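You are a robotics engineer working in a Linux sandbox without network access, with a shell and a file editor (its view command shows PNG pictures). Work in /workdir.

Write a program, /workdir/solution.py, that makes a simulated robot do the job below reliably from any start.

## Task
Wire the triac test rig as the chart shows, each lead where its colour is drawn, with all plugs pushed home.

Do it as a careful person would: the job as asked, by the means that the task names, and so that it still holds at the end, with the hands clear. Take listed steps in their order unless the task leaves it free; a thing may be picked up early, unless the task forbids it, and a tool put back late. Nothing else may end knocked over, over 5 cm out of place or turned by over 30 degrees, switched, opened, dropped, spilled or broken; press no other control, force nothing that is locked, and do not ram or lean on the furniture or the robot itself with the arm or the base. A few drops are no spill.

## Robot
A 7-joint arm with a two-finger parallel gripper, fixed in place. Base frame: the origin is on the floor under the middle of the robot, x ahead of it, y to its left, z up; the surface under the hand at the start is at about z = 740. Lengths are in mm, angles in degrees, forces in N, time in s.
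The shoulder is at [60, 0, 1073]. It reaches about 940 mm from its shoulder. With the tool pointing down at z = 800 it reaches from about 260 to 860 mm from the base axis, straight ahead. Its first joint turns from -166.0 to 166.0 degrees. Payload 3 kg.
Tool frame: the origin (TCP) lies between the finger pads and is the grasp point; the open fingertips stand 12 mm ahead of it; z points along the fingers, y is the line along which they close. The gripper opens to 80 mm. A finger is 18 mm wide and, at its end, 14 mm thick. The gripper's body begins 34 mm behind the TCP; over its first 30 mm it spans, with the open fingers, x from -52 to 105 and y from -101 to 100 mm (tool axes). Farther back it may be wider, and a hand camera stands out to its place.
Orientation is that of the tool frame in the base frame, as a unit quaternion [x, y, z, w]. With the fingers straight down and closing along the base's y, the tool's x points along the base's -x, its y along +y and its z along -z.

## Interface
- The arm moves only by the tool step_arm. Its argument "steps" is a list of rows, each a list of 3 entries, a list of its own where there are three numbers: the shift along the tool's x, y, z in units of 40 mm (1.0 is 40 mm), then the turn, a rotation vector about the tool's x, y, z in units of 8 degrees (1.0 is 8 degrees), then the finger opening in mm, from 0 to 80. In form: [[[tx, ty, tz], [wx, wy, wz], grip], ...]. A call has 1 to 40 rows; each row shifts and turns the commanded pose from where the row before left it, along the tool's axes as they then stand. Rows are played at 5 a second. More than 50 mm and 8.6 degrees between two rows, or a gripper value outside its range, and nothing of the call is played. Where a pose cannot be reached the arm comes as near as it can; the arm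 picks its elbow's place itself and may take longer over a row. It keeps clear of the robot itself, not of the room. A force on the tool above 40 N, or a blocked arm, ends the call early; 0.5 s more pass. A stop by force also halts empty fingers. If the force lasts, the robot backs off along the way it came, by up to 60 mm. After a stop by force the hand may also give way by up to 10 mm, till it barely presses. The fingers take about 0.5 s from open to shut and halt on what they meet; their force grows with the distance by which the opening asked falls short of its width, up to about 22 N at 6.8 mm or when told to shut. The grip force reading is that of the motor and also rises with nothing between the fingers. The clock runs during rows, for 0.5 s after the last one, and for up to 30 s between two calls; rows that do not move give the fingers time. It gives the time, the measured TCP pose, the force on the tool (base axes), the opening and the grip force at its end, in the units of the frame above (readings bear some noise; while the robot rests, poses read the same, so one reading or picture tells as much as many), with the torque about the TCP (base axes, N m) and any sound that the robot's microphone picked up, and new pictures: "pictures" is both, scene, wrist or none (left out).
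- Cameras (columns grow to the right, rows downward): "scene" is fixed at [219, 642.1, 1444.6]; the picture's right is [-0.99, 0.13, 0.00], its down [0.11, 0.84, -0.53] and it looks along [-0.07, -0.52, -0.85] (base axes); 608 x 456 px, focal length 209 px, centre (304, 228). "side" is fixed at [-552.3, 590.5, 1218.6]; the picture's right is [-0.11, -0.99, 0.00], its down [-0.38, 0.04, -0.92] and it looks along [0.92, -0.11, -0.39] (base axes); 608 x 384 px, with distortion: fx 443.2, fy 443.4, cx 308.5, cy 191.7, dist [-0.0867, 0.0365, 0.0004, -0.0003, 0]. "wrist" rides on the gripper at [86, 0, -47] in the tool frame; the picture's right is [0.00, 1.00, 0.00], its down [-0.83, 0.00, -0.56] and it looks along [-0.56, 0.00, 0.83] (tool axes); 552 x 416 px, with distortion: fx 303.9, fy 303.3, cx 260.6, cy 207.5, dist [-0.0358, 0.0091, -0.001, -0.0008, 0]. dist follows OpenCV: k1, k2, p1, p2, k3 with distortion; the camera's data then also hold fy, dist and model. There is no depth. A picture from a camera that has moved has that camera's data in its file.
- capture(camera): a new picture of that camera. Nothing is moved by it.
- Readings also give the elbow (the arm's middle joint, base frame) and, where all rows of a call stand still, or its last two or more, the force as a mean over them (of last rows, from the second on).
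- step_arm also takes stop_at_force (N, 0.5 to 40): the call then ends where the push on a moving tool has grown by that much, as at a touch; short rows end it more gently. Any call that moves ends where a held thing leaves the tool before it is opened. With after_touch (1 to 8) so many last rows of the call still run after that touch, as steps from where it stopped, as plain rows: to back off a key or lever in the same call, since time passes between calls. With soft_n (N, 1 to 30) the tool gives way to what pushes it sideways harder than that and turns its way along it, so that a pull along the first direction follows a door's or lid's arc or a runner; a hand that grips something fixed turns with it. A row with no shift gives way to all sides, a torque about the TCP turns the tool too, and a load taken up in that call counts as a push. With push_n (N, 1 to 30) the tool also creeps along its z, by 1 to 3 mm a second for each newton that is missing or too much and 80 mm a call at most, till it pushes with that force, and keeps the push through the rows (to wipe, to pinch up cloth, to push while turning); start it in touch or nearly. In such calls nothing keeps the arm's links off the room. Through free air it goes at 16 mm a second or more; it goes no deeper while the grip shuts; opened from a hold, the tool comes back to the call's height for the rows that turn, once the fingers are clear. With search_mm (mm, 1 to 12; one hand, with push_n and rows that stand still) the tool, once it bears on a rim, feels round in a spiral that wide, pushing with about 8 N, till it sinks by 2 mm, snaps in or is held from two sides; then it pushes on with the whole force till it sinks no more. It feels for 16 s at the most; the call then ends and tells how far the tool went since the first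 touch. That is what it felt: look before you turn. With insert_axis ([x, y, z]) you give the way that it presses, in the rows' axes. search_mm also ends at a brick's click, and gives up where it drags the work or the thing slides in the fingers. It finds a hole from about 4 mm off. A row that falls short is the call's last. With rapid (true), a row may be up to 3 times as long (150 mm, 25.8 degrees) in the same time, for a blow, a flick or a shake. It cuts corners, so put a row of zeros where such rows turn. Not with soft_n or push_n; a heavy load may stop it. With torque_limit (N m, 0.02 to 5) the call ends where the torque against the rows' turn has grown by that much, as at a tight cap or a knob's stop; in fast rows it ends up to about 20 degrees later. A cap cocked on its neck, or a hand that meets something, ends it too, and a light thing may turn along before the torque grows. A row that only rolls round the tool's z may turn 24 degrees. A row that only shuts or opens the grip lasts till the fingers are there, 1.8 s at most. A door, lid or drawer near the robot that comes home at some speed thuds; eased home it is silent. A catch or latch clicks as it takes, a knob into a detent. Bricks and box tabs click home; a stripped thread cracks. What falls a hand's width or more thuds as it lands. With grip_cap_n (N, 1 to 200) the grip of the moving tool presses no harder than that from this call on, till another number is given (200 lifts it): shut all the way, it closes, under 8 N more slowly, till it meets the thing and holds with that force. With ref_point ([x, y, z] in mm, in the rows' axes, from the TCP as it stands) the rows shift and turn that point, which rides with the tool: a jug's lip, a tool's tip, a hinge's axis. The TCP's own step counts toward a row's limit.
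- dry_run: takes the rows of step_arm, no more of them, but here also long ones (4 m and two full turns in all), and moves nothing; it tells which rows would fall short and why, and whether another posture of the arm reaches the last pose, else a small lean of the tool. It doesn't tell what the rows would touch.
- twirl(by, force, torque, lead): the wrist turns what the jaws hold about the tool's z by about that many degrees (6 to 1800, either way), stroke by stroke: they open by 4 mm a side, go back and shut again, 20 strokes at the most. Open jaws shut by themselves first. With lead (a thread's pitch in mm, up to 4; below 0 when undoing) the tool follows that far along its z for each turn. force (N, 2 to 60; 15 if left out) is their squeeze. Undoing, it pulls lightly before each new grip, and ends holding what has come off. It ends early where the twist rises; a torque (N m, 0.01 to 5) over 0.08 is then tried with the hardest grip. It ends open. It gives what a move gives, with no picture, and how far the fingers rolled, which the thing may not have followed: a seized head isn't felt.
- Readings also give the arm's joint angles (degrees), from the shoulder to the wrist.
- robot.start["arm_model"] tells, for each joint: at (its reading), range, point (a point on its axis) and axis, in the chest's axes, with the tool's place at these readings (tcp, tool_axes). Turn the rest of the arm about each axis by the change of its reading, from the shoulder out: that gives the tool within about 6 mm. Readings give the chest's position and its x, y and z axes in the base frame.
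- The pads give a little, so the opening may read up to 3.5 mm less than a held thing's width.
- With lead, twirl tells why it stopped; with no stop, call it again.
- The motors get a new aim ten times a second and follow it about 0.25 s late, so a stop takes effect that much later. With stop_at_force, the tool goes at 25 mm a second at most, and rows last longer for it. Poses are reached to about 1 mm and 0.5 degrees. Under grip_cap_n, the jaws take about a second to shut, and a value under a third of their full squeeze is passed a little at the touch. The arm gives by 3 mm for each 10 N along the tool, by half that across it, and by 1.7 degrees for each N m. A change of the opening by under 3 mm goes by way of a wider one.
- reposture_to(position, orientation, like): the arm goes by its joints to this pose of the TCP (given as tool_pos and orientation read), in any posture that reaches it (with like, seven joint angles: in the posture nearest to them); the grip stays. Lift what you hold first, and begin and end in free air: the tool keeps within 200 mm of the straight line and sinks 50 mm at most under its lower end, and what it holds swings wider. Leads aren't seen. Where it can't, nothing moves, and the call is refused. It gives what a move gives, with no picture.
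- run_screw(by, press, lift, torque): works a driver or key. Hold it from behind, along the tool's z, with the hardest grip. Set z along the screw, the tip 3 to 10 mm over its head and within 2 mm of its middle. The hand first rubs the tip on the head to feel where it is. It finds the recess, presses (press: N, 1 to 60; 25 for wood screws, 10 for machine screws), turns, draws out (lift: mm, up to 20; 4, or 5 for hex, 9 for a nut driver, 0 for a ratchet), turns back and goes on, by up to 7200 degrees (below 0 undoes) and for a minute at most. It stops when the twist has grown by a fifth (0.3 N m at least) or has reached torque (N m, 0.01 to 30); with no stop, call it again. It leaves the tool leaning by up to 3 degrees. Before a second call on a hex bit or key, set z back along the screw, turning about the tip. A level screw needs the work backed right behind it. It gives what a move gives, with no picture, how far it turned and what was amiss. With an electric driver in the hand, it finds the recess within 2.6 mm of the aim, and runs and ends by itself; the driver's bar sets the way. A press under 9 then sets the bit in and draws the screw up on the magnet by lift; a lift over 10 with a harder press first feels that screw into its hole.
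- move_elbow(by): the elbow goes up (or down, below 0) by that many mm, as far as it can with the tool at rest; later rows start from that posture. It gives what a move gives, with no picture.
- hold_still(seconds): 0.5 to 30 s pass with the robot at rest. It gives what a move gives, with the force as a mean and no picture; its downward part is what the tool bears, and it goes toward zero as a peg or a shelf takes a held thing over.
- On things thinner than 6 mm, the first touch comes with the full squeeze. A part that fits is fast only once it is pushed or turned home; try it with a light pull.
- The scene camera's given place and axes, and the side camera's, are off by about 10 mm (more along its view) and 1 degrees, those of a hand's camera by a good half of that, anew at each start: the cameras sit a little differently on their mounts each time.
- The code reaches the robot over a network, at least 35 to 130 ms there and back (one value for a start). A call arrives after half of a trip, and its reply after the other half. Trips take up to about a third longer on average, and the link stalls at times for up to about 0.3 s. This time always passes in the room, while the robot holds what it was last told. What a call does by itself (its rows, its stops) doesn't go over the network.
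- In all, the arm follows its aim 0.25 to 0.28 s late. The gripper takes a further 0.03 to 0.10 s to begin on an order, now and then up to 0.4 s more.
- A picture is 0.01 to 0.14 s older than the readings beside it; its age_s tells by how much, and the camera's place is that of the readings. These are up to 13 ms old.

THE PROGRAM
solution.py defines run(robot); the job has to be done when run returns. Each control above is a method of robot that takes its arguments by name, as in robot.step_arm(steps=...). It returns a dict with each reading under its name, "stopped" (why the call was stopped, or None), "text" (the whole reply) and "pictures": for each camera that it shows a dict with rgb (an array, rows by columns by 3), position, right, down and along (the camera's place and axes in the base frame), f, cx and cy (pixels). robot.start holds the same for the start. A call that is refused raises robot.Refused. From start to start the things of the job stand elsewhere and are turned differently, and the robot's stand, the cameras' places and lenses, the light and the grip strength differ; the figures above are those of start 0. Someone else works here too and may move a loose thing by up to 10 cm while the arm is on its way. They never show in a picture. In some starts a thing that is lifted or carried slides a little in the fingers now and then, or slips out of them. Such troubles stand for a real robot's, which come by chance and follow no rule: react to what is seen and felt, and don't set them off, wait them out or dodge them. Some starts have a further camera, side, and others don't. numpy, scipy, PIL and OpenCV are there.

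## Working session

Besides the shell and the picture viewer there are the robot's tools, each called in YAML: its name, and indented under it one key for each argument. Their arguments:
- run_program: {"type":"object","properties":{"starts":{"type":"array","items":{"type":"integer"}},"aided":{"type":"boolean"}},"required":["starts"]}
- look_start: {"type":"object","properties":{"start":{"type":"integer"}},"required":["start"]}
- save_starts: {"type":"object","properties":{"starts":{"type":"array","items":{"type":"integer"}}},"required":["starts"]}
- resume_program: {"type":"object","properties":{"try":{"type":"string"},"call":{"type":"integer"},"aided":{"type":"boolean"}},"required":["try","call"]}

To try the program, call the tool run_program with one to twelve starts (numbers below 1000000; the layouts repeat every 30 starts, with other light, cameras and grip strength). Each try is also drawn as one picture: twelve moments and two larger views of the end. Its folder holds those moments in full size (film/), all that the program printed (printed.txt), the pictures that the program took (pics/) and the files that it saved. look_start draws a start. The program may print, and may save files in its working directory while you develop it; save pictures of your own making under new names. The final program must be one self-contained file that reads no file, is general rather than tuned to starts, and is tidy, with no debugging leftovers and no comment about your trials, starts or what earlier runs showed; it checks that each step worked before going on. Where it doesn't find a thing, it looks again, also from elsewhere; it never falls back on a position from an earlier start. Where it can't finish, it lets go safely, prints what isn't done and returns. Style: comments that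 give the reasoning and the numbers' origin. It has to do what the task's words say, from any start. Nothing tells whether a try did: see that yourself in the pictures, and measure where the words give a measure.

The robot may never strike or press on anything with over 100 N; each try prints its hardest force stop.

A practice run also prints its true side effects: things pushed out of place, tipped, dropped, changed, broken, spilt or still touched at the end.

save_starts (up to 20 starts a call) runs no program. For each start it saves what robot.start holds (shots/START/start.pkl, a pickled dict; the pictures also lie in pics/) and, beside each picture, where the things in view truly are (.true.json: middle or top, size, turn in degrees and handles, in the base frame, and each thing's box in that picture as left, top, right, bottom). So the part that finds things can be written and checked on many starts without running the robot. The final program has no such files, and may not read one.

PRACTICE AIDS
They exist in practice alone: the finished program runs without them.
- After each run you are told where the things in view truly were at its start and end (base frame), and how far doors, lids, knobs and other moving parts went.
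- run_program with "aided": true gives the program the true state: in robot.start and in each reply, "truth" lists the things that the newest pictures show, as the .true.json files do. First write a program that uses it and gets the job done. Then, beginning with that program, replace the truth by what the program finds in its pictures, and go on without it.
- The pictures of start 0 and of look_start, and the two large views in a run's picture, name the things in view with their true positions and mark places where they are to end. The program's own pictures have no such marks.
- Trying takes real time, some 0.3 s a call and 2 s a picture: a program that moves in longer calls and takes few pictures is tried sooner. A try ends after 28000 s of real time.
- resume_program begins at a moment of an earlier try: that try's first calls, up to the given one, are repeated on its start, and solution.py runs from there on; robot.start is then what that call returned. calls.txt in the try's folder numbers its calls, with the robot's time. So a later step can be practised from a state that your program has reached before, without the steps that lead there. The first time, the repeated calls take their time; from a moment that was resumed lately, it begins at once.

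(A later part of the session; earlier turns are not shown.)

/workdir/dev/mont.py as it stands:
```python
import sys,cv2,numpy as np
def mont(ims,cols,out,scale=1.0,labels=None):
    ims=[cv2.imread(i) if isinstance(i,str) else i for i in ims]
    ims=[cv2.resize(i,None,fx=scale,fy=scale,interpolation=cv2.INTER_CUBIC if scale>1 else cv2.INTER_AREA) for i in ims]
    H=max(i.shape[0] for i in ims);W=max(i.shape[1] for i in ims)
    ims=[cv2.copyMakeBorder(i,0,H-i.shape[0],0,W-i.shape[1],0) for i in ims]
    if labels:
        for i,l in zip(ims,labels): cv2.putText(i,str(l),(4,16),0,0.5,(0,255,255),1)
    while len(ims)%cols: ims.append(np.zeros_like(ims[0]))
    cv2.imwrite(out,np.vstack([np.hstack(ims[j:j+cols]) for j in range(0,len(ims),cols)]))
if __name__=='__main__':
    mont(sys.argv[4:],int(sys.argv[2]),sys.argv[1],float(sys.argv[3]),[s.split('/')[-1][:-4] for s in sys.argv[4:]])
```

```bash
cd /workdir; cat src/d_plan.py src/e_arm.py
```

```text
# ---------------------------------------------------------------------------- planning grasps

SHOULDER = np.array([60.0, 0.0, 1073.0])
SEATED_Y = -14.0                 # the middle of a barrel that is pushed home
# Lower edges of the hand in the tool frame: body, the box on its front, the camera behind it.
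HAND = np.array([(x, y, z) for y in np.linspace(-104, 104, 9)
                 for x, z in ((-22, -34), (22, -34), (-28, -55), (28, -55))]
                + [(x, y, -46) for x, y in itertools.product((-53, 70, 106), (-20, 20))], float)


def in_reach(frame, pos, axes):
    """Whether the arm gets there with its elbow still bent and its last joint in range.

    From the arm model: the wrist is 207 mm behind the TCP and 88 mm off its axis, upper arm and
    forearm stretch to 719 mm, and the last joint turns from -209 to 119 degrees."""
    place, (x, _, z) = frame.outward(pos), (frame.axes @ axes).T
    to_wrist = place - 207.0 * z - SHOULDER
    along = to_wrist @ z
    stretch = np.hypot(along, np.linalg.norm(to_wrist - along * z) - 88.0)
    roll = wrap(heading_of(place - SHOULDER) - heading_of(-x) + 45.0) - 45.0
    return 240.0 < stretch < 703.0 and -195.0 < roll < 105.0


def finger_points(opening):
    """Corners of the fingers in the tool frame; they grow 12 mm thicker toward the hand."""
    return np.array([(x, side * (opening / 2 + y), z) for side in (-1, 1)
                     for x in (-FINGER_HALF, FINGER_HALF)
                     for z, thick in ((FINGER_TIP, FINGER_THICK), (-10, 18.0), (-25, 26.0))
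                     for y in (0, thick / 2, thick)])


def hand_clear(pos, axes, opening, taken):
    """Whether the hand keeps off bench, boxes, charts and the plugs in the taken sockets."""
    x, y, z = (pos + np.r_[HAND, finger_points(opening)] @ axes.T).T
    boxes = (y > -3) & (z < BOX_HEIGHT + 4) & (np.abs(x) < BOX_HALF_ROW + 4)
    lamp = (y > 30) & (z < 140)
    chart = (y > -14) & (x > 315) & (z < 300)        # the other rig's, right of the boxes
    plugs = (y > -42) & (z < SOCKET_Z + 9) & (
        np.abs(x[:, None] - SOCKET_X[sorted(taken)]) < 9).any(1)
    return not (boxes | lamp | chart | plugs).any() and z[:len(HAND)].min() > 15


def tip_depth(tilt):
    """How far the fingertips' lower edge is under the TCP."""
    return FINGER_TIP * np.cos(np.radians(tilt)) + FINGER_HALF * abs(np.sin(np.radians(tilt)))


class Clutter:
    """What lies around a plug and its cable, from pictures taken from different sides.

    A point in the air is free if any picture sees the bench, or this plug, behind it."""

    def __init__(self, sights, plug):
        self.sights, self.in_air, self.on_bench = sights, [], []
        for sight in sights:
            eye, pixel = sight.view.pos, np.linalg.norm(plug.centre - sight.view.pos) / sight.view.focal[0]
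            pin = plug.miss(eye, sight.rays, PIN) < 2.0
            own = plug.miss(eye, sight.rays, BARREL, SLEEVE, TAIL) < 2.0
            hued = np.max([s for name, s in sight.share.items()
                           if name not in (plug.colour, 'white', 'black')], 0)
            foreign = np.where(pin, hued, np.where(own, sight.others(plug.colour), sight.thing))
            # What is under 2 mm wide is the blurred edge of something, not a cable.
            size = int(2.0 / pixel) | 1
            foreign = cv2.morphologyEx((foreign > 0.5).astype(np.uint8), cv2.MORPH_OPEN,
                                       np.ones((size, size)))
            free = sight.valid & (foreign == 0)
            self.in_air.append(free.astype(np.float32))
            self.on_bench.append(foreign.astype(np.float32))

    def count(self, centre, heading, tilt, half_width):
        """Square mm of things in the fingers' way: (lying flat, standing higher)."""
        ahead, left = direction(heading), direction(heading + 90.0)
        along, aside = np.arange(-10.5, 11.0, 1.5), np.arange(-half_width, half_width + 0.1, 1.5)
        lean = np.tan(np.radians(tilt))
        heights = np.array([2.0, 9.0, 13.0, 18.0, 24.0, 30.0, 36.0, 44.0])
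        points = np.concatenate([grid(centre * [1, 1, 0] + Z * z - ahead * lean * (z - 6.0),
                                      left, ahead, aside, along) for z in heights])
        n = len(along)
        free = np.max([s.view.sample(points[n:], image)
                       for s, image in zip(self.sights, self.in_air)], 0)
        higher = (free < 0.5).reshape(len(heights) - 1, n, -1).any(0)
        # A flat cable shows at the same place in every picture in which the plug does not hide it.
        shown = np.array([s.view.sample(points[:n], image) > 0.5
                          for s, image in zip(self.sights, self.on_bench)])
        flat = shown.sum(0) >= min(2, len(shown))
        return 2.25 * flat.sum(), 2.25 * higher.sum()


class Grasp:
    """A way to take hold of a lead: point is what comes between the fingers."""

    def __init__(self, point, heading, tilt, opening, width, cost):
        self.point, self.heading, self.tilt = point, heading, tilt
        self.opening, self.width, self.cost = opening, width, cost
        self.lift = 0.8                     # of the fingertips over the bench
        self.axes = tool_axes(heading, tilt)

    def tcp(self, lift=None):
        """The TCP's place: on the tool's axis through point, with the fingertips at lift."""
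        height = tip_depth(self.tilt) + (self.lift if lift is None else lift)
        return self.point + self.axes[:, 2] * (height - self.point[2]) / self.axes[2, 2]


TILTS = (10.0, 14.0, 18.0, 22.0)     # upright, the hand would hit the boxes; more lowers the camera
OVER_CABLE = 4.8                     # fingertips that high pass over a 4 mm cable


def best_grasp(options, clutter, frame, taken, also=lambda tilt: True):
    """The cheapest of the options (cost, point, heading, opening, width) that has room."""
    best = None
    for cost, point, heading, opening, width in sorted(options, key=lambda option: option[0]):
        if best and cost >= best.cost:
            break
        for tilt in filter(also, TILTS):
            grasp = Grasp(point, heading, tilt, opening, width, cost + 0.1 * (tilt - TILTS[0]))
            if (in_reach(frame, grasp.tcp(), grasp.axes)
                    and hand_clear(grasp.tcp(), grasp.axes, opening, taken)):
                flat, higher = clutter.count(point, heading, tilt, opening / 2 + FINGER_THICK + 1)
                if flat > 5:
                    # The fingers still get under a barrel's middle if they stay over the cable.
                    grasp.lift = OVER_CABLE + point[2] - BARREL[2]
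                    grasp.cost += 3.0
                grasp.info = (flat, higher)  # DEV
                fits = higher <= 5 and (flat <= 5 or width > 10)
                if fits and (best is None or grasp.cost < best.cost):
                    best = grasp
                break
    return best


def barrel_options(plug, alongs):
    """Holds on the barrel. The closing fingers square up a plug that lies askew between them."""
    for along, skew, gap in itertools.product(alongs, (0, -12, 12, -24, 24, -36, 36), (6.0, 3.0)):
        slant = np.radians(abs(skew))
        opening = 2 * (BARREL[2] / np.cos(slant) + FINGER_HALF * np.tan(slant) + gap)
        cost = 0.25 * abs(along + 4) + abs(skew) / 8 + (6.0 - gap) / 3
        yield cost, plug.point(along), plug.heading + skew, opening, 2 * BARREL[2]


def plugging_grasp(plug, socket, clutter, frame, taken):
    """A hold in which the plug can go into its socket, or None.

    Ahead of the barrel's middle the fingers would meet the box before the plug is home."""
    def reaches_socket(tilt):
        return in_reach(frame, socket_place(socket) + [0, SEATED_Y, 8.0], tool_axes(0, tilt))
    return best_grasp(barrel_options(plug, (-1, -4, -7, -10, -13)), clutter, frame, taken,
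                      reaches_socket)


# ------------------------------------------------------------------------------------ the arm

CAMERA_AT = np.array([86.0, 0.0, -47.0])        # tool frame, from the task's text
CAMERA_ALONG = np.array([-0.56, 0.0, 0.83])
STILL = [[0.0, 0.0, 0.0], [0.0, 0.0, 0.0]]


class Arm:
    """Moves the tool and takes hand-camera pictures, all in the rig frame."""

    def __init__(self, robot):
        self.robot, self.reply = robot, robot.start
        self.frame, self.mount = Frame(), np.zeros(6)
        self.grip = 40.0
        self.snapped = False

    @property
    def pos(self):
        return self.frame.inward(self.reply['tool_pos'])

    @property
    def axes(self):
        return self.frame.axes.T @ Rotation.from_quat(self.reply['orientation']).as_matrix()

    @property
    def opening(self):
        return self.reply['opening']

    @property
    def force(self):
        return np.array(self.reply.get('mean force', self.reply['ft_force'])) @ self.frame.axes

    def rows(self, poses, step):
        """Rows that go straight from the measured pose through poses, step mm at a time."""
        rows, pos, axes = [], self.pos, self.axes
        for goal, goal_axes in poses:
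            turn = Rotation.from_matrix(axes.T @ goal_axes).as_rotvec()
            n = 1 + int(max(np.linalg.norm(goal - pos) / step, np.degrees(np.linalg.norm(turn)) / 7))
            for _ in range(n):
                rows.append([(axes.T @ (goal - pos) / n / 40).tolist(),
                             (np.degrees(turn) / n / 8).tolist(), self.grip])
                axes = axes @ Rotation.from_rotvec(turn / n).as_matrix()
            pos = goal
        return rows

    def play(self, rows, **options):
        """Play rows; False if the robot stopped them early."""
        for first in range(0, len(rows), 40):
            self.reply = self.robot.step_arm(steps=rows[first:first + 40], **options)
            self.snapped |= 'snap' in self.reply['text']
            note_reply(self, options)  # DEV
            if self.reply['stopped']:
                return False
        return True

    def move(self, *poses, step=40.0, **options):
        return self.play(self.rows(poses, step), **options)

    def shift(self, by, step=40.0, **options):
        return self.move((self.pos + by, self.axes), step=step, **options)

    def settle(self, pos, axes, within):
        """A long move ends up to 4 mm off, a short one about 1 mm: so correct it."""
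        for _ in range(3):
            turn = np.degrees(Rotation.from_matrix(self.axes.T @ axes).magnitude())
            if np.linalg.norm(self.pos - pos) < within and turn < 1.0:
                break
            if not self.move((pos, axes), step=15.0):
                return False
        return np.linalg.norm(self.pos - pos) < 3.0

    def set_grip(self, opening):
        self.grip = float(opening)
        self.play([STILL + [self.grip]] * 2)

    def raw_view(self):
        return View(self.robot.capture(camera='wrist')['pictures']['wrist'])

    def sight(self):
        return Sight(self.raw_view().seen_in(self.frame, self.mount), self.pos, self.axes, self.opening)


def looking_at(point, heading, tilt, distance):
    """Tool pose that has point in the middle of the hand camera's picture."""
    axes = tool_axes(heading, tilt)
    return np.array(point, float) - axes @ (CAMERA_AT + distance * CAMERA_ALONG), axes
```

```bash
cd /workdir; cat src/f_job.py; cat dev/hooks.py dev/ld.py dev/build.py
```

```text
# ------------------------------------------------------------------------------------ the job

OVER_BOXES = 105.0      # TCP height at which the fingertips clear the boxes and all cables
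CARRY_Z = 75.0          # high enough to pass over seated plugs


def hanging_over(point):
    """Tool pose at which a lead held by one plug hangs with the other clear of the cables at point."""
    return point * [1, 1, 0] + [0, 50.0, 460.0], tool_axes(0, 25)


class Job:
    def __init__(self, robot):
        self.arm = Arm(robot)
        self.wiring = []            # the colour for each socket
        self.taken = set()          # sockets whose plug is home
        self.overview = []          # the newest pictures of the whole bench
        self.setbacks = collections.Counter()

    # ---- getting about

    def rise(self):
        """The poses that take the hand up, out from between cables, along its fingers."""
        pos, axes = self.arm.pos, self.arm.axes
        if pos[2] > OVER_BOXES - 10:
            return []
        return [(pos + axes[:, 2] * (OVER_BOXES - pos[2]) / axes[2, 2], axes)]

    def travel(self, *poses):
        for _ in range(2):
            if self.arm.move(*self.rise(), *poses):
                return
        raise GiveUp('the arm is blocked')

    def look_from(self, poses):
        """A picture from the first of the poses that the arm can take, or None."""
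        for pos, axes in poses:
            if in_reach(self.arm.frame, pos, axes) and hand_clear(pos, axes, 80.0, self.taken):
                self.travel((pos, axes))
                return self.arm.sight()
        return None

    # ---- rig and chart

    def find_rig(self):
        """Find the rig, then calibrate the hand camera on its sockets."""
        arm = self.arm
        arm.grip = 80.0
        views = [View(picture) for picture in arm.robot.start['pictures'].values()]
        for x, y, z in ((0, -170, 220), (0, -220, 260), (90, -190, 240), (-90, -190, 240)):
            arm.frame = guess_rig(views)
            self.travel((np.array([x, y, z], float), tool_axes(0, 15)))
            views.append(arm.raw_view())
            found = find_socket_row(views[-1].seen_in(arm.frame))
            if found:
                break
        else:
            raise GiveUp('the rig was not found')
        sightings = [(views[-1], found)]
        arm.frame, arm.mount, misfit = adjust(sightings, arm.frame, arm.mount)
        # Different headings, tilts and distances tell the camera's error from the rig's place.
        poses = [(np.array([60.0, -110.0, 310.0]), tool_axes(0, 28))]
        poses += [looking_at([x, 0, SOCKET_Z], *pose) for x, *pose in (
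            (-170, 35, 15, 210), (-150, 0, 15, 170), (0, -35, 10, 190), (60, 35, 0, 170),
            (190, 0, 15, 150), (190, -35, 10, 200))]
        poses += [looking_at([150, -120, 0], 0, -15, 300)]
        views = []
        for pose in poses:
            self.travel(pose)
            views.append(arm.raw_view())
            found = spot_sockets(views[-1].seen_in(arm.frame, arm.mount), 15)
            if found:
                sightings.append((views[-1], found))
                arm.frame, arm.mount, misfit = adjust(sightings, arm.frame, arm.mount)
        note('rig', arm.frame.origin, arm.frame.turn, arm.mount, misfit, len(sightings))  # DEV
        if misfit > 0.6 or len(sightings) < 5:
            raise GiveUp('the sockets could not be measured')
        return views[0]

    def read_wiring(self, view):
        arm = self.arm
        for x, y in ((-60, -110), (0, -70), (120, -130), (0, -150), (0, 0)):
            self.wiring = read_chart(view.seen_in(arm.frame, arm.mount))
            note('chart', self.wiring)  # DEV
            if self.wiring:
                return
            self.travel((np.array([x, y, 320.0]), tool_axes(0, 28)))
            view = arm.raw_view()
        raise GiveUp('the chart could not be read')

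    # ---- finding plugs

    def open_sockets(self, colour):
        return [k for k, c in enumerate(self.wiring) if c == colour and k not in self.taken]

    def survey(self, spots):
        """The loose plugs in pictures of the bench around the spots (x, y, distance)."""
        self.arm.grip = 0.0
        sights = [self.look_from(looking_at([x, y, 0], 0, tilt, distance) for tilt in range(-18, 20, 6))
                  for x, y, distance in spots]
        self.overview = [sight for sight in sights if sight]
        found = [plug for sight in self.overview for colour in LEADS if self.open_sockets(colour)
                 for plug in find_plugs(sight, colour)]
        plugs = []
        for plug in sorted(found, key=lambda plug: -plug.fit):
            same = [other for other in plugs if other.colour == plug.colour]
            if (len(same) < len(self.open_sockets(plug.colour))
                    and all(np.linalg.norm(other.centre - plug.centre) > 11 for other in same)):
                plugs.append(plug)
        note_survey(self, plugs)  # DEV
        return plugs

    def inspect(self, plug, within):
        """Look at a plug from above, left and right: (plug, clutter), or None if it is gone."""
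        self.arm.grip = 0.0
        sights = []
        for aside, tilts, back in ((0, (-15, -8, 0, 8, 16), -10), (65, (8, 16, 24), 10), (-65, (8, 16, 24), 10)):
            heading = np.clip(plug.heading, -30, 30)
            point = plug.centre + aside * direction(heading + 90) - back * direction(heading)
            sight = self.look_from(looking_at(point, turn * heading, tilt, distance)
                                   for distance in (175, 200) for turn in (1, 0) for tilt in tilts)
            if sight is None:
                continue
            if not sights:
                near = [p for p in find_plugs(sight, plug.colour)
                        if np.linalg.norm(p.centre - plug.centre) < within]
                if not near:
                    note_sights('gone', [sight], plug)  # DEV
                    return None
                plug = min(near, key=lambda p: np.linalg.norm(p.centre - plug.centre))
            sights.append(sight)
        if len(sights) < 2:
            return None
        plug = fit_lying(sights, plug)
        note('  plug', plug.colour, plug.centre, plug.heading, plug.pitch, plug.fit, len(sights))  # DEV
        if plug.fit < 0.55:
            note_sights('badfit', sights, plug)  # DEV
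            return None
        if plug.centre[2] < BARREL[2] + 1.5 and abs(plug.pitch) < 3.5:      # flat, as far as can be told
            plug.centre[2], plug.axis = BARREL[2], direction(plug.heading)
        return plug, Clutter(sights, plug)

    def crowding(self, colour):
        """How much of the other leads lies around each cell of the bench's plan."""
        points = grid(Z * 3.0, X, Y, PLAN_X, PLAN_Y)
        seen = np.array([sight.covers(points) for sight in self.overview])
        others = np.array([sight.view.sample(points, sight.others(colour)) for sight in self.overview])
        plan = (others * seen).sum(0) / np.maximum(seen.sum(0), 1)
        return cv2.GaussianBlur(plan.astype(np.float32), (0, 0), 16.0, sigmaY=20.0)

    def ranked(self, plugs):
        """The loose plugs, the best to do next first."""
        costs = []
        for plug in plugs:
            sockets = self.open_sockets(plug.colour)
            cost = 2.0 * self.setbacks[plug.colour] - 6.0 * (len(sockets) == 1)
            cost += 10 * self.crowding(plug.colour)[cell_of(plug.centre)[::-1]] + abs(plug.heading) / 40
            # A lead hangs in the air for some 130 mm in front of its sockets, over what lies there.
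            for other in plugs:
                if other.colour != plug.colour and other.centre[1] > -150:
                    cost += ramp(np.abs(other.centre[0] - SOCKET_X[sockets]).min(), 45.0, 25.0)
            costs.append(cost)
        return [plugs[i] for i in np.argsort(costs)]

    def free_place(self, colour, preference):
        """(cost, point) of the barest place for a plug; preference(x, y) adds to the cost."""
        points = grid(Z * BARREL[2], X, Y, PLAN_X, PLAN_Y)
        x, y = points[..., 0], points[..., 1]
        cost = 30 * self.crowding(colour) + np.abs(y + 150) / 60 + preference(x, y)
        cost[(np.abs(x) > 290) | (y > -100) | (y < -200)] = np.inf
        best = np.unravel_index(cost.argmin(), cost.shape)
        return cost[best], points[best]

    def plan_lead(self, colour):
        """The socket to use first, and the place where the other plug is to wait meanwhile.

        That place is on the side of its own socket, far enough from the first for the cable to
        lie in an easy bow, and near enough for it to stay slack."""
        plans = []
        for first, second in itertools.permutations(self.open_sockets(colour)):
            def preference(x, y):
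                aside = (x - SOCKET_X[first]) * np.sign(second - first)
                reach = [in_reach(self.arm.frame, *hanging_over(np.array([at, -110.0, 0.0])))
                         for at in PLAN_X[::20]]
                return (np.abs(aside - 110) / 100 + 9 * ramp(aside, 70, 30) + 9 * ramp(aside, 190, 250)
                        + 20 * ~np.repeat(reach, 20))
            plans.append(self.free_place(colour, preference) + (first,))
        return min(plans, key=lambda plan: plan[0])[1:]

    # ---- handling

    def release(self, opening):
        self.arm.set_grip(opening)
        self.travel()

    def pick(self, grasp):
        """Take hold of a lead; False, with the hand open and raised, if that failed."""
        arm = self.arm
        arm.grip = grasp.opening
        self.travel((grasp.tcp(OVER_BOXES - 15), grasp.axes))
        down = (arm.move((grasp.tcp(45.0), grasp.axes), step=25.0)
                and arm.settle(grasp.tcp(22.0), grasp.axes, 1.0))
        if down:
            arm.move((grasp.tcp(grasp.lift), grasp.axes), step=4.0, stop_at_force=4.0)
            down = arm.pos[2] < grasp.tcp()[2] + 5.0 if arm.reply['stopped'] else True
        if down:
            if arm.reply['stopped']:
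                arm.shift(0.8 * Z)
            else:
                arm.settle(grasp.tcp(), grasp.axes, 0.8)
            arm.set_grip(0.0)
            note('  picked', arm.pos - grasp.tcp(), arm.opening, arm.force)  # DEV
            if self.holds(grasp):
                return True
        note('  PICK FAILED')  # DEV
        self.release(grasp.opening)
        return False

    def holds(self, grasp):
        """The pads give by 0.4 to 1.5 mm; a cable caught beside a barrel adds 3 mm or more."""
        return grasp.width - 2.8 < self.arm.opening < grasp.width + 1.2

    def draw_out(self, place, socket):
        """Lift the held lead till it hangs free of all others, and lay its other plug at place."""
        arm = self.arm
        start = arm.pos
        top = hanging_over(np.array([np.clip(start[0], -280, 280), -140.0, 0.0]))
        while not in_reach(arm.frame, *top):
            top = (top[0] + 10 * X, top[1])
        middle = (start + top[0]) / 2
        if not arm.move((start * [1, 1, 0] + [0, -8.0, CARRY_Z], arm.axes), (middle, top[1]), step=20.0):
            return False
        note_side(self, 'half')  # DEV
        if not arm.move(top, step=20.0, stop_at_force=8.0):
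            return False
        note_side(self, 'top')  # DEV
        over, axes = hanging_over(place + PIN[1] * Y)
        if not arm.move((over, axes), step=20.0):
            return False
        note_side(self, 'over')  # DEV
        # Drawn backward as it touches down, the plug falls over with its pin toward the boxes.
        flat = over + [0, -120.0, -190.0]
        bow = np.array([(place[0] + SOCKET_X[socket]) / 2, place[1] - 20.0, 160.0])
        if not arm.move((over - 45 * Z, axes), (flat, axes), step=15.0):
            return False
        note_side(self, 'flat')  # DEV
        return arm.move((bow, axes), step=20.0)

    def plug_in(self, held, socket, grasp):
        """Carry the held plug (given in the tool frame) to its socket and push it home."""
        arm = self.arm
        axes = tool_axes(0, np.degrees(np.arctan2(held.axis[2], -held.axis[0])))

        def at(y):
            """The TCP's place with the barrel's middle at y on the socket's axis."""
            return socket_place(socket) + y * Y - axes @ held.centre

        ready = at(-PIN[1] - 8.0)
        over = ready * [1, 1, 0] + [0, -25.0, CARRY_Z]
        lifted = [(arm.pos * [1, 1, 0] + [0, -8.0, CARRY_Z], arm.axes)] if arm.pos[2] < CARRY_Z else []
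        if not (arm.move(*lifted, (over, axes), (ready, axes), step=25.0)
                and self.holds(grasp) and arm.settle(ready, axes, 0.8)):
            note('  CARRY FAILED')  # DEV
            return False
        note_hand(self, 'ready')  # DEV
        arm.snapped = False
        arm.move((at(-PIN[1] + 8.0), axes), step=2.5, stop_at_force=6.0)
        if arm.reply['stopped'] and arm.pos[1] < at(-PIN[1] + 5.0)[1]:
            note('  RIM', arm.pos - at(-PIN[1]))  # DEV
            arm.play([STILL + [0.0]] * 2, push_n=10.0, search_mm=6.0, insert_axis=(arm.axes.T @ Y).tolist())
        arm.shift((at(SEATED_Y + 10.0)[1] - arm.pos[1]) * Y, step=2.0, stop_at_force=15.0)
        note('  pushed', arm.pos - at(SEATED_Y), arm.snapped, arm.force)  # DEV
        if not arm.snapped:
            note_hand(self, 'nosnap')  # DEV
            arm.move((ready, axes), step=5.0)
            return False
        self.release(22.0)
        self.taken.add(socket)
        return True

    def put_down(self, grasp, colour):
        """Lay the held plug on a bare place nearby."""
        arm = self.arm
        if arm.opening > 2.0:
            here = arm.pos
            _, place = self.free_place(colour, lambda x, y: np.abs(x - here[0]) / 60)
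            goal = Grasp(place, 0.0, grasp.tilt, grasp.opening, grasp.width, 0)
            arm.move((here * [1, 1, 0] + max(here[2], CARRY_Z) * Z, arm.axes), (goal.tcp(60.0), goal.axes),
                     (goal.tcp(16.0), goal.axes), step=20.0)
            arm.move((goal.tcp(grasp.lift + 1.0), goal.axes), step=4.0, stop_at_force=4.0)
        self.release(grasp.width + 8.0)

    def fit_one(self, plug, within=25.0):
        """Plug in a loose plug, and its mate after it. None if it cannot be taken where it lies."""
        arm, colour = self.arm, plug.colour
        note('try', plug.colour, plug.centre, plug.heading)  # DEV
        seen = self.inspect(plug, within)
        if seen is None:
            return False
        plug, clutter = seen
        sockets = self.open_sockets(colour)
        place, socket = self.plan_lead(colour) if len(sockets) == 2 else (None, sockets[0])
        grasp = plugging_grasp(plug, socket, clutter, arm.frame, self.taken)
        note('  socket', socket, 'place', place)  # DEV
        note_grasp(clutter, plug, grasp)  # DEV
        if grasp is None:
            return None
        if not self.pick(grasp):
            return False
        # The fingers have centred the plug and squared it up; its height and pitch are as it lay.
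        axis = direction(grasp.heading, plug.pitch)
        centre = grasp.point - (grasp.point - plug.centre) @ plug.axis * axis
        held = Plug(colour, (centre - arm.pos) @ arm.axes * [1, 0, 1], axis @ arm.axes)
        if not ((place is None or self.draw_out(place, socket)) and self.plug_in(held, socket, grasp)):
            self.put_down(grasp, colour)
            return False
        if place is not None:
            self.fit_one(Plug(colour, place, Y), 90.0)
        return True

    def wire(self):
        self.read_wiring(self.find_rig())
        failures = 0
        while len(self.taken) < len(SOCKET_X) and failures < 3:
            sides = (-150, 150) if self.arm.pos[0] < 0 else (150, -150)
            done = None
            for plug in self.ranked(self.survey([(x, -125, 330) for x in sides]))[:4]:
                done = self.fit_one(plug)
                if done is not None:
                    self.setbacks[plug.colour] += not done
                    break
            failures += not done
        self.survey([(x, -125, 330) for x in (-150, 150)])


def run(robot):
    job = Job(robot)
    try:
        job.wire()
    except GiveUp as reason:
        print('Stopped:', reason)
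    print('taken', sorted(job.taken))


import pickle, time
np.set_printoptions(suppress=True, linewidth=200, precision=1)
_n = [0]
def note(*a):
    print(*[round(float(x), 2) if isinstance(x, (float, np.floating)) else x for x in a], file=open('note.txt', 'a'))
_KEYS = ('time','tool_pos','orientation','ft_force','mean force','ft_torque','opening','grip_force','joint angles','elbow','chest position','chest axes')
def note_reply(arm, options):
    r = arm.reply
    extra = [l for l in r['text'].split('\n') if l.split(':')[0] not in _KEYS and not l.startswith(('joints allow', 'stops so far', 'stopped'))]
    line = f"      t={r['time']} {arm.pos} F{arm.force} op {r['opening']} {list(options)} {r['stopped']} {extra}"
    print(line, file=open('moves.txt', 'a'))
    if (r['stopped'] and 'as much as was asked' not in r['stopped']) or any('snap' not in e for e in extra): note(line[:250])
def _name(tag):
    _n[0] += 1
    note('    [pic %02d %s]' % (_n[0], tag))
    return 'd%02d_%s' % (_n[0], tag)
def _outline(im, s, p, col):
    m = p.miss(s.view.pos, s.rays, BARREL, SLEEVE, PIN)
    cs, _ = cv2.findContours((m < 0).astype(np.uint8), cv2.RETR_LIST, cv2.CHAIN_APPROX_NONE); cv2.drawContours(im, cs, -1, col, 1)
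def _bgr(s): return np.clip(s.view.rgb[..., ::-1] * 1.3, 0, 255).astype(np.uint8).copy()
def _dump(name, sights, **kw):
    pickle.dump(dict(sights=[(s.view.__dict__, s.args) for s in sights], **kw), open(name + '.pkl', 'wb'))
def note_survey(job, plugs):
    note('survey t=%.0f' % job.arm.reply['time'], ' '.join('%s(%.0f,%.0f,%.0f)' % (p.colour[:3], *p.centre[:2], p.heading) for p in sorted(plugs, key=lambda p: p.centre[0])), 'taken', len(job.taken))
    xs, ys = np.arange(-370., 420), np.arange(30., -330, -1)
    g = grid(Z * 5, X, Y, xs, ys); im = np.zeros(g.shape, np.uint8); best = np.full(g.shape[:2], 1e9)
    for s in job.overview:
        d = np.where(s.view.shows(g), np.abs(g[..., 0] - s.view.pos[0]), 1e9)
        im[d < best] = s.view.sample(g, _bgr(s))[d < best]; best = np.minimum(best, d)
    for p in plugs:
        a, b = [(int(q[0] - xs[0]), int(ys[0] - q[1])) for q in (p.point(-15), p.point(32))]
        cv2.line(im, a, b, (255, 0, 255), 1); cv2.circle(im, b, 2, (255, 0, 255), -1)
    name = _name('survey'); cv2.imwrite(name + '.jpg', im); _dump(name, job.overview, taken=job.taken)
def note_sights(tag, sights, plug):
    ims = [_bgr(s) for s in sights]
    for im, s in zip(ims, sights): _outline(im, s, plug, (255, 0, 255))
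    name = _name(tag); cv2.imwrite(name + '.jpg', np.hstack(ims)); _dump(name, sights, plug=plug.__dict__)
def note_grasp(clutter, plug, g):
    note('  grasp', g and ('along %.0f skew %.0f tilt %.0f open %.0f w %.0f lift %.1f cost %.1f' % ((g.point - plug.centre) @ plug.axis, wrap(g.heading - plug.heading), g.tilt, g.opening, g.width, g.lift, g.cost), [int(i) for i in g.info]))
    ims = []
    for s, f in zip(clutter.sights, clutter.on_bench):
        im = _bgr(s); _outline(im, s, plug, (255, 0, 255))
        cs, _ = cv2.findContours(f.astype(np.uint8), cv2.RETR_LIST, cv2.CHAIN_APPROX_NONE); cv2.drawContours(im, cs, -1, (0, 255, 0), 1)
        if g:
            for side in (-1, 1):
                c = np.array([(x, side * (g.opening / 2 + y), 12) for x, y in ((-9, 0), (9, 0), (9, 14), (-9, 14))])
                cv2.polylines(im, [np.int32(s.view.project(g.tcp() + c @ g.axes.T))], True, (0, 255, 255), 1)
        c = np.clip(s.view.project(plug.centre), 0, 999)
        ims.append(cv2.getRectSubPix(im, (280, 300), (float(c[0]), float(c[1] - 20)))[::-1, ::-1])
    name = _name('grasp'); cv2.imwrite(name + '.jpg', np.hstack(ims)); _dump(name, clutter.sights, plug=plug.__dict__)
def note_hand(job, tag):
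    s = job.arm.sight(); name = _name(tag)
    cv2.imwrite(name + '.jpg', np.clip(s.view.rgb[::-1, ::-1, ::-1] * 1.8, 0, 255).astype(np.uint8)); _dump(name, [s])
_init = Sight.__init__
def _keep(self, view, *a):
    self.args = a; _init(self, view, *a)
Sight.__init__ = _keep

_sides = [0]
def note_side(job, tag):
    _sides[0] += 1
    if _sides[0] > 12: return
    cam = 'side' if 'side' in job.arm.robot.start['pictures'] else 'scene'
    im = job.arm.robot.capture(camera=cam)['pictures'][cam]['rgb']
    note('    ', tag, job.arm.pos, job.arm.force, job.arm.opening, job.arm.reply['joint angles'])
    cv2.imwrite(_name('side_' + tag) + '.jpg', np.ascontiguousarray(im[..., ::-1]))
import sys,pickle,json,glob,os; sys.path.insert(0,'/workdir/dev')
from mont import *
def lib():
    ns={}
    for f in sorted(glob.glob('/workdir/src/[a-z]_*.py')): exec(compile(open(f).read(),f,'exec'),ns)
    return ns
globals().update({k:v for k,v in lib().items() if not k.startswith('__')})
np.set_printoptions(suppress=True,linewidth=170,precision=2)
def vfile(p):
    d=json.load(open(p[:-4]+'.json')); d['rgb']=cv2.imread(p)[...,::-1].copy(); return View(d)
def vdict(d):
    v=View.__new__(View); v.__dict__.update(d); return v
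def bgr(im): return np.ascontiguousarray(im[...,::-1])
def load(d):
    L=pickle.load(open(d+'/log.pkl','rb')); fr=Frame(*L['frame']); return fr,L['mount'],[(t,vdict(v)) for t,v,p,o in L['log']]
PAL={'red':(0,0,255),'orange':(0,140,255),'yellow':(0,255,255),'blue':(255,80,0),'white':(255,255,255),'black':(255,0,255)}
def paint(s):
    im=np.zeros(s.view.rgb.shape,np.float32)+s.thing[...,None]*70
    for n,c in PAL.items(): im=im*(1-s.share[n][...,None])+s.share[n][...,None]*np.array(c)
    im[~s.valid]=im[~s.valid]*.4+(0,50,0)
    return im.astype(np.uint8)
def outline(im,s,p,col=(0,255,0),k=1):
    m=np.min([p.miss(s.view.pos,s.rays,q) for q in (BARREL,SLEEVE,PIN)],0).astype(np.float32)
    if k>1: m=cv2.resize(m,None,fx=k,fy=k,interpolation=cv2.INTER_LINEAR)
    cs,_=cv2.findContours((m<0).astype(np.uint8),cv2.RETR_LIST,cv2.CHAIN_APPROX_NONE); cv2.drawContours(im,cs,-1,col,1); return im
def truth(st):
    T={}
    for c in ['scene','side','wrist']:
        for t in json.load(open(f'/workdir/shots/{int(st)%30}/pics/000_{c}.true.json'))['things']:
            if 'plug' in t['name']: T[tuple(t['centre'])]=t
    return T
def lp(f):
    d=pickle.load(open(f,'rb')); S=[Sight(vdict(v),*a) for v,a in d['sights']]
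    p=None
    if 'plug' in d: p=Plug.__new__(Plug); p.__dict__.update(d['plug'])
    return S,p,d
def crop(im,s,p,w=130,h=170,k=2):
    c=s.view.project(p.centre); return cv2.resize(cv2.getRectSubPix(im,(w,h),(float(c[0]),float(c[1]))),None,fx=k,fy=k,interpolation=cv2.INTER_NEAREST)
import sys,glob,re
src=''.join(open(f).read() for f in sorted(glob.glob('/workdir/src/[a-z]_*.py')))
if 'final' in sys.argv: src=''.join(l for l in src.splitlines(True) if not l.rstrip().endswith('# DEV'))
else: src+=open('/workdir/dev/hooks.py').read()
for a in sys.argv[1:]:
    if a.endswith('.py'): src+='\n'+open(a).read()
compile(src,'s','exec'); open('/workdir/solution.py','w').write(src); print(len(src.splitlines()),'lines')
```

```bash
cd /workdir; ls runs; ls runs/010_start0 | head -100; grep -v '^    ' runs/010_start0/note.txt | cut -c1-200
```

```text
003_start14
004_start0
005_start0
006_start0
007_start23
007_start4
007_start5
008_start4
008_start5
008_start6
008_start8
009_start0
010_start0
010_start4
calls.txt
d01_survey.jpg
d01_survey.pkl
d02_grasp.jpg
d02_grasp.pkl
d03_side_half.jpg
d04_side_top.jpg
d05_side_over.jpg
d06_side_flat.jpg
d07_ready.jpg
d07_ready.pkl
d08_grasp.jpg
d08_grasp.pkl
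d09_ready.jpg
d09_ready.pkl
d10_nosnap.jpg
d10_nosnap.pkl
d11_survey.jpg
d11_survey.pkl
d12_grasp.jpg
d12_grasp.pkl
d13_ready.jpg
d13_ready.pkl
d14_survey.jpg
d14_survey.pkl
d15_grasp.jpg
d15_grasp.pkl
d16_side_half.jpg
d17_side_top.jpg
d18_side_over.jpg
d19_side_flat.jpg
d20_ready.jpg
d20_ready.pkl
d21_grasp.jpg
d21_grasp.pkl
d22_ready.jpg
d22_ready.pkl
d23_survey.jpg
d23_survey.pkl
d24_grasp.jpg
d24_grasp.pkl
d25_side_half.jpg
d26_side_top.jpg
d27_side_over.jpg
d28_side_flat.jpg
d29_ready.jpg
d29_ready.pkl
d30_grasp.jpg
d30_grasp.pkl
d31_ready.jpg
d31_ready.pkl
d32_survey.jpg
d32_survey.pkl
d33_grasp.jpg
d33_grasp.pkl
d34_grasp.jpg
d34_grasp.pkl
d35_ready.jpg
d35_ready.pkl
d36_grasp.jpg
d36_grasp.pkl
d37_ready.jpg
d37_ready.pkl
d38_survey.jpg
d38_survey.pkl
d39_grasp.jpg
d39_grasp.pkl
d40_grasp.jpg
d40_grasp.pkl
d41_ready.jpg
d41_ready.pkl
d42_grasp.jpg
d42_grasp.pkl
d43_ready.jpg
d43_ready.pkl
d44_survey.jpg
d44_survey.pkl
d45_grasp.jpg
d45_grasp.pkl
d46_grasp.jpg
d46_grasp.pkl
d47_survey.jpg
d47_survey.pkl
d48_grasp.jpg
d48_grasp.pkl
d49_grasp.jpg
d49_grasp.pkl
d50_survey.jpg
d50_survey.pkl
d51_grasp.jpg
d51_grasp.pkl
d52_grasp.jpg
d52_grasp.pkl
d53_survey.jpg
d53_survey.pkl
film
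film.png
moves.txt
note.txt
pics
rig [336.  596.3 739.3] -45.01 [-3.1  1.3  1.6 -0.  -1.3  0.2] 0.1 9
chart ['yellow', 'red', 'red', 'black', 'yellow', 'blue', 'blue', 'black', 'white', 'orange', 'orange', 'white']
survey t=40 blu(-298,-84,5) blu(-250,-80,5) red(-168,-94,12) red(-121,-89,10) whi(-67,-89,-22) whi(-26,-120,-27) yel(43,-99,-10) yel(91,-106,-10) bla(142,-70,4) ora(149,-166,15) bla(190,-67,3) ora(196
try red [-168.4  -94.     6. ] 12.14
  plug red [-168.2  -93.8    6.9] 12.25 0.17 0.92 3
  socket 1 place [-151. -150.    6.]
  grasp ('along -4 skew 0 tilt 10 open 24 w 12 lift 0.8 cost 0.0', [0, 0])
  picked [ 0.4  0.2 -0.2] 11.5 [-0.1 -0.2  0.7]
  pushed [-0.5 -0.2 -1.5] True [-2.2  0.9 -0.9]
try red [-151. -150.    6.] -0.0
  plug red [-152.8 -166.1    7.4] 2.7 -0.34 0.91 3
  socket 2 place None
  grasp ('along -4 skew 0 tilt 10 open 24 w 12 lift 0.8 cost 0.0', [0, 0])
  picked [-0.6 -0.4  0.4] 11.2 [ 0. -0.  3.]
  RIM [-0.1 -8.4 -0.6]
  pushed [ 1.5  5.8 -4. ] False [  2.8 -11.7   1.6]
survey t=147 blu(-298,-84,5) blu(-250,-80,6) red(-175,-127,51) whi(-80,-74,-49) whi(-45,-95,-82) yel(43,-99,-9) yel(91,-106,-10) bla(142,-70,4) ora(149,-166,15) bla(190,-67,3) ora(196,-154,13) taken 1
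try red [-174.9 -126.8    6. ] 50.98
  plug red [-174.8 -126.6    6.6] 50.55 0.91 0.92 3
  socket 2 place None
  grasp ('along -4 skew 0 tilt 10 open 18 w 12 lift 4.8 cost 4.0', [20, 0])
  picked [0.2 0.7 0.3] 11.0 [ 0.1 -0.   0.2]
  pushed [-0.7 -1.1 -1.5] True [-0.9 -1.6  0.5]
survey t=186 blu(-298,-84,5) blu(-250,-80,5) whi(-80,-73,-49) whi(-45,-95,-82) yel(42,-99,-8) yel(91,-106,-9) bla(142,-71,3) ora(149,-166,16) bla(190,-67,3) ora(196,-154,13) taken 2
try black [190.2 -67.3   6. ] 2.97
  plug black [190.3 -66.2   6.9] 3.84 -1.92 0.87 3
  socket 7 place [ -24. -150.    6.]
  grasp ('along -4 skew 0 tilt 10 open 24 w 12 lift 0.8 cost 0.0', [0, 0])
  picked [ 1.1 -0.8  1.3] 11.2 [-0.  -0.3  0.1]
  RIM [-0.4  0.3 -0.2]
  pushed [-1.1  0.4 -2. ] True [-0.   0.3  0.4]
try black [ -24. -150.    6.] -0.0
  plug black [  11.6 -183.3    7.6] 61.5 -3.02 0.89 3
  socket 3 place None
  grasp ('along -4 skew 12 tilt 10 open 28 w 12 lift 0.8 cost 1.5', [0, 0])
  picked [ 0.  -0.7  0.1] 11.7 [-0.4 -1.9  3.8]
  pushed [-0.8 -0.8 -0.5] True [-1.6 -3.  -0.6]
survey t=277 blu(-298,-84,5) blu(-250,-80,5) whi(-79,-74,-50) whi(-45,-95,-82) yel(44,-98,-7) yel(90,-106,-9) ora(149,-166,13) ora(196,-154,14) taken 4
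try orange [ 195.6 -154.3    6. ] 14.36
  plug orange [ 195.3 -153.5    6.7] 14.48 0.33 0.92 3
  socket 9 place [ 276. -150.    6.]
  grasp ('along -4 skew 0 tilt 10 open 24 w 12 lift 0.8 cost 0.0', [0, 0])
  picked [0.6 0.4 0.1] 11.5 [-0.  -0.2  0.2]
  pushed [-1.  -0.1 -1.2] True [-0.4 -0.7 -0.8]
try orange [ 276. -150.    6.] -0.0
  plug orange [ 289.1 -153.9    6.7] -71.63 -0.86 0.91 3
  socket 10 place None
  grasp ('along -4 skew 0 tilt 10 open 24 w 12 lift 0.8 cost 0.0', [0, 0])
  picked [0.2 0.8 0.2] 11.4 [0.1 0.1 0.5]
  pushed [-0.7  1.2 -1.6] True [-0.6  0.6 -2.1]
survey t=365 blu(-298,-84,6) blu(-250,-80,5) whi(-80,-74,-49) whi(-45,-95,-82) yel(43,-99,-6) yel(90,-106,-9) taken 6
try white [-79.7 -73.7   6. ] -49.3
  plug white [-76.9 -73.7   7.8] -49.47 -1.25 0.88 3
  socket 11 place [ 157. -150.    6.]
  grasp None
try blue [-298.1  -84.3    6. ] 5.53
  plug blue [-296.9  -84.4    7.2] 5.11 -0.28 0.92 3
  socket 5 place [ 134. -150.    6.]
  grasp ('along -4 skew 0 tilt 10 open 24 w 12 lift 0.8 cost 0.0', [0, 0])
  picked [-0.7 -0.   0.2] 11.4 [0.5 0.6 2.7]
  pushed [-0.8 -0.8 -1. ] True [-0.4 -2.5 -1.1]
try blue [ 134. -150.    6.] -0.0
  plug blue [ 106.  -152.8    7.3] -53.7 -0.03 0.92 3
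  socket 6 place None
  grasp ('along -1 skew -24 tilt 10 open 27 w 12 lift 0.8 cost 4.8', [0, 4])
  picked [0.2 0.2 0.1] 11.2 [-0.6 -1.9  2.7]
  pushed [-0.9 -0.2 -1.8] True [-2.8  1.  -1.7]
survey t=464 whi(-79,-73,-50) whi(-45,-95,-82) yel(43,-99,-6) yel(90,-106,-9) taken 8
try white [-79.3 -73.2   6. ] -49.53
  plug white [-77.  -74.1   7.9] -49.69 -1.03 0.88 3
  socket 11 place [ 158. -150.    6.]
  grasp None
try yellow [  89.9 -105.9    6. ] -8.85
  plug yellow [  90.5 -105.6    6.7] -8.89 0.57 0.92 3
  socket 0 place [-110. -162.    6.]
  grasp ('along -4 skew 0 tilt 10 open 24 w 12 lift 0.8 cost 0.0', [0, 0])
  picked [-0.4 -0.3  0.2] 11.3 [0.1 0.  0.4]
  pushed [-0.8  0.6 -1.3] True [ 0.1  1.9 -0.4]
try yellow [-110. -162.    6.] -0.0
  plug yellow [-151.9 -161.5    5.9] 8.54 0.26 0.91 3
  socket 4 place None
  grasp ('along -4 skew 0 tilt 10 open 24 w 12 lift 0.8 cost 0.0', [0, 0])
  picked [-0.2 -0.4  0.1] 11.3 [1.3 0.5 2.8]
  pushed [-0.9 -0.3 -1.4] True [-1.2 -1.2 -2.4]
survey t=554 whi(-80,-73,-49) whi(-46,-96,-82) taken 10
try white [-79.6 -73.2   6. ] -49.36
  plug white [-76.7 -73.4   7.6] -49.18 -1.93 0.88 3
  socket 11 place [ 157. -150.    6.]
  grasp None
try white [-45.6 -95.6   6. ] -81.78
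  plug white [-45.8 -95.8   8.1] -81.1 -0.7 0.89 3
  socket 11 place [ 157. -150.    6.]
  grasp None
survey t=579 whi(-79,-73,-49) whi(-45,-95,-81) taken 10
try white [-79.3 -73.2   6. ] -49.38
  plug white [-77.  -73.7   8.1] -49.34 -1.48 0.86 3
  socket 11 place [ 157. -150.    6.]
  grasp None
try white [-45.1 -95.4   6. ] -81.49
  plug white [-46.  -95.6   8.1] -81.24 -0.59 0.9 3
  socket 11 place [ 157. -150.    6.]
  grasp None
survey t=604 whi(-79,-73,-49) whi(-45,-95,-82) taken 10
try white [-79.3 -73.3   6. ] -49.12
  plug white [-76.9 -73.5   7.5] -48.87 -2.0 0.86 3
  socket 11 place [ 157. -150.    6.]
  grasp None
try white [-45.3 -95.3   6. ] -81.58
  plug white [-46.1 -95.8   7.6] -81.32 -0.45 0.89 3
  socket 11 place [ 157. -150.    6.]
  grasp None
survey t=628 whi(-80,-73,-49) whi(-51,-95,-82) taken 10
```

```bash
cd /workdir; grep -v '^    ' runs/010_start4/note.txt | cut -c1-200; ls runs/010_start4 | grep jpg
```

```text
rig [810.7  84.8 739.7] -89.99 [ 1.9  5.7 -5.9  0.3  0.4  0.3] 0.13 9
chart ['yellow', 'red', 'red', 'black', 'yellow', 'blue', 'blue', 'black', 'white', 'orange', 'orange', 'white']
survey t=37 blu(-267,-150,-3) blu(-219,-152,-3) red(-178,-94,-29) red(-137,-117,-29) whi(-63,-70,12) whi(-30,-49,19) yel(29,-62,-16) yel(74,-78,-19) bla(138,-59,11) ora(225,-143,-14) ora(271,-155,-15)
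try white [-63.3 -70.4   6. ] 12.27
  plug white [-62.  -71.4   7.5] 12.03 -0.31 0.91 3
  socket 11 place [ 112. -150.    6.]
  grasp ('along -4 skew 0 tilt 10 open 24 w 12 lift 0.8 cost 0.0', [0, 0])
  picked [ 0.3 -0.5 -0.2] 11.4 [1.3 0.2 2.1]
  pushed [-0.1 -0.6 -0.1] True [-0.  -1.4  0.4]
try white [ 112. -150.    6.] -0.0
  plug white [ 107.  -156.6    7.9] 67.33 -0.62 0.91 3
  socket 8 place None
  grasp ('along -4 skew 0 tilt 10 open 24 w 12 lift 0.8 cost 0.0', [0, 0])
  picked [-0.2 -0.2 -0.1] 11.4 [-0.  -0.1  0.3]
  pushed [ 0.1 -1.2 -0.2] True [ 0.7 -2.3  2.3]
survey t=122 blu(-267,-149,-3) blu(-219,-152,-3) red(-178,-94,-30) red(-137,-118,-29) yel(29,-62,-17) yel(74,-78,-18) bla(138,-57,11) ora(225,-143,-15) ora(271,-155,-15) taken 2
try red [-137.3 -117.8    6. ] -28.97
  plug red [-135.5 -117.6    7.4] -29.67 -0.05 0.93 3
  socket 1 place [-122. -150.    6.]
  grasp ('along -4 skew 0 tilt 10 open 24 w 12 lift 0.8 cost 0.0', [0, 0])
  picked [ 0.1 -0.5 -0.3] 11.4 [ 0.1 -0.1  0.1]
  pushed [-0.1 -0.6 -0.6] True [-0.4 -0.9 -3.3]
try red [-122. -150.    6.] -0.0
  plug red [-112.8 -160.5    9.1] -80.35 5.06 0.93 3
  socket 2 place None
  grasp ('along -4 skew 0 tilt 10 open 24 w 12 lift 0.8 cost 0.0', [0, 0])
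  picked [-0.1 -0.7 -0.3] 11.5 [ 0.2  0.1 -0. ]
  pushed [-0.3 -1.1  0.3] True [-1.   0.5 -1.9]
survey t=208 blu(-267,-150,-3) blu(-219,-152,-4) yel(29,-62,-16) yel(74,-78,-18) bla(138,-57,11) ora(225,-143,-14) ora(272,-155,-15) taken 4
try orange [ 271.5 -155.4    6. ] -14.54
  plug orange [ 270.8 -154.8    6.7] -14.43 0.19 0.92 3
  socket 10 place [ 110. -150.    6.]
  grasp ('along -4 skew 0 tilt 10 open 24 w 12 lift 0.8 cost 0.0', [0, 0])
  picked [-0.1  0.1  0.5] 11.4 [ 0.2 -0.3 -0.3]
  pushed [-0.1 -0.3 -1.2] True [ 0.6 -1.1 -0.2]
try orange [ 110. -150.    6.] -0.0
  plug orange [ 135.4 -161.4    7.2] 28.71 0.58 0.92 3
  socket 9 place None
  grasp ('along -4 skew 0 tilt 10 open 18 w 12 lift 4.8 cost 4.0', [49, 0])
  picked [-0.  -0.5 -0.2] 11.5 [-0.2  0.3 -0. ]
  pushed [-0.1 -0.6 -0.9] True [-1.2 -1.5 -2.8]
survey t=291 blu(-267,-150,-3) blu(-219,-152,-3) yel(29,-63,-17) yel(75,-78,-19) taken 6
try yellow [ 29.2 -62.5   6. ] -16.82
  plug yellow [ 29.2 -62.4   7.1] -16.39 0.62 0.91 3
  socket 0 place [-155. -150.    6.]
  grasp ('along -4 skew 0 tilt 14 open 24 w 12 lift 0.8 cost 0.4', [0, 0])
  picked [-0.3  0.1 -0.2] 11.4 [ 0.3 -0.   0.2]
  pushed [-0.4 -0.4 -1.1] True [ 0.7 -1.7  0.2]
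try yellow [-155. -150.    6.] -0.0
  plug yellow [-143.1 -152.7    7.5] -51.63 0.39 0.92 3
  socket 4 place None
  grasp ('along -4 skew 0 tilt 10 open 24 w 12 lift 0.8 cost 0.0', [0, 0])
  picked [ 0.1 -0.1 -0.3] 11.1 [-0.4 -0.1 -0.1]
  pushed [-0.6 -1.2  0. ] True [ 0.7 -0.1 -0.2]
survey t=378 blu(-267,-149,-3) blu(-219,-152,-3) taken 8
try blue [-267.3 -149.4    6. ] -3.27
  plug blue [-266.6 -149.4    7. ] -3.17 -0.21 0.92 3
  socket 5 place [  90. -150.    6.]
  grasp ('along -4 skew 0 tilt 10 open 24 w 12 lift 0.8 cost 0.0', [0, 0])
  picked [ 0.3  0.1 -0.1] 11.3 [0.1 0.1 0.3]
  pushed [-0.3 -0.3 -1.3] True [-1.2 -1.4  0.1]
try blue [  90. -150.    6.] -0.0
  plug blue [  77.5 -155.5    7.3] -57.94 0.32 0.92 3
  socket 6 place None
  grasp ('along -4 skew 0 tilt 10 open 24 w 12 lift 0.8 cost 0.0', [0, 0])
  picked [ 0.1  0.1 -0.2] 11.3 [0.1 0.  0.1]
  pushed [-0.3 -0.9 -1. ] True [-1.2 -1.8 -1.8]
survey t=465 bla(138,-59,11) taken 10
try black [138.5 -59.1   6. ] 10.6
  plug black [137.1 -57.2   6.7] 11.96 -5.43 0.71 3
  socket 7 place [ -67. -150.    6.]
  grasp None
survey t=478  taken 10
survey t=483 bla(138,-57,11) taken 10
try black [137.8 -57.    6. ] 10.71
  plug black [137.1 -57.2   6.4] 11.96 -6.34 0.7 3
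  socket 7 place [ -67. -150.    6.]
  grasp None
survey t=497 bla(138,-59,10) taken 10
d01_survey.jpg
d02_grasp.jpg
d03_side_half.jpg
d04_side_top.jpg
d05_side_over.jpg
d06_side_flat.jpg
d07_ready.jpg
d08_grasp.jpg
d09_ready.jpg
d10_survey.jpg
d11_grasp.jpg
d12_side_half.jpg
d13_side_top.jpg
d14_side_over.jpg
d15_side_flat.jpg
d16_ready.jpg
d17_grasp.jpg
d18_ready.jpg
d19_survey.jpg
d20_grasp.jpg
d21_side_half.jpg
d22_side_top.jpg
d23_side_over.jpg
d24_side_flat.jpg
d25_ready.jpg
d26_grasp.jpg
d27_ready.jpg
d28_survey.jpg
d29_grasp.jpg
d30_ready.jpg
d31_grasp.jpg
d32_ready.jpg
d33_survey.jpg
d34_grasp.jpg
d35_ready.jpg
d36_grasp.jpg
d37_ready.jpg
d38_survey.jpg
d39_grasp.jpg
d40_survey.jpg
d41_survey.jpg
d42_grasp.jpg
d43_survey.jpg
```

```bash
cd /workdir; python dev/mont.py v/m.png 2 1 runs/010_start0/d01_survey.jpg runs/010_start0/d53_survey.jpg runs/010_start4/d01_survey.jpg runs/010_start4/d43_survey.jpg; cat runs/010_start4/calls.txt | head -5; cat dev/mont.py
```

```text
1 3.9 s step_arm
2 3.9 s capture
3 15.6 s step_arm
4 15.7 s capture
5 18.0 s step_arm
import sys,cv2,numpy as np
def mont(ims,cols,out,scale=1.0,labels=None):
    ims=[cv2.imread(i) if isinstance(i,str) else i for i in ims]
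    ims=[cv2.resize(i,None,fx=scale,fy=scale,interpolation=cv2.INTER_CUBIC if scale>1 else cv2.INTER_AREA) for i in ims]
    H=max(i.shape[0] for i in ims);W=max(i.shape[1] for i in ims)
    ims=[cv2.copyMakeBorder(i,0,H-i.shape[0],0,W-i.shape[1],0) for i in ims]
    if labels:
        for i,l in zip(ims,labels): cv2.putText(i,str(l),(4,16),0,0.5,(0,255,255),1)
    while len(ims)%cols: ims.append(np.zeros_like(ims[0]))
    cv2.imwrite(out,np.vstack([np.hstack(ims[j:j+cols]) for j in range(0,len(ims),cols)]))
if __name__=='__main__':
    mont(sys.argv[4:],int(sys.argv[2]),sys.argv[1],float(sys.argv[3]),[s.split('/')[-1][:-4] for s in sys.argv[4:]])
```

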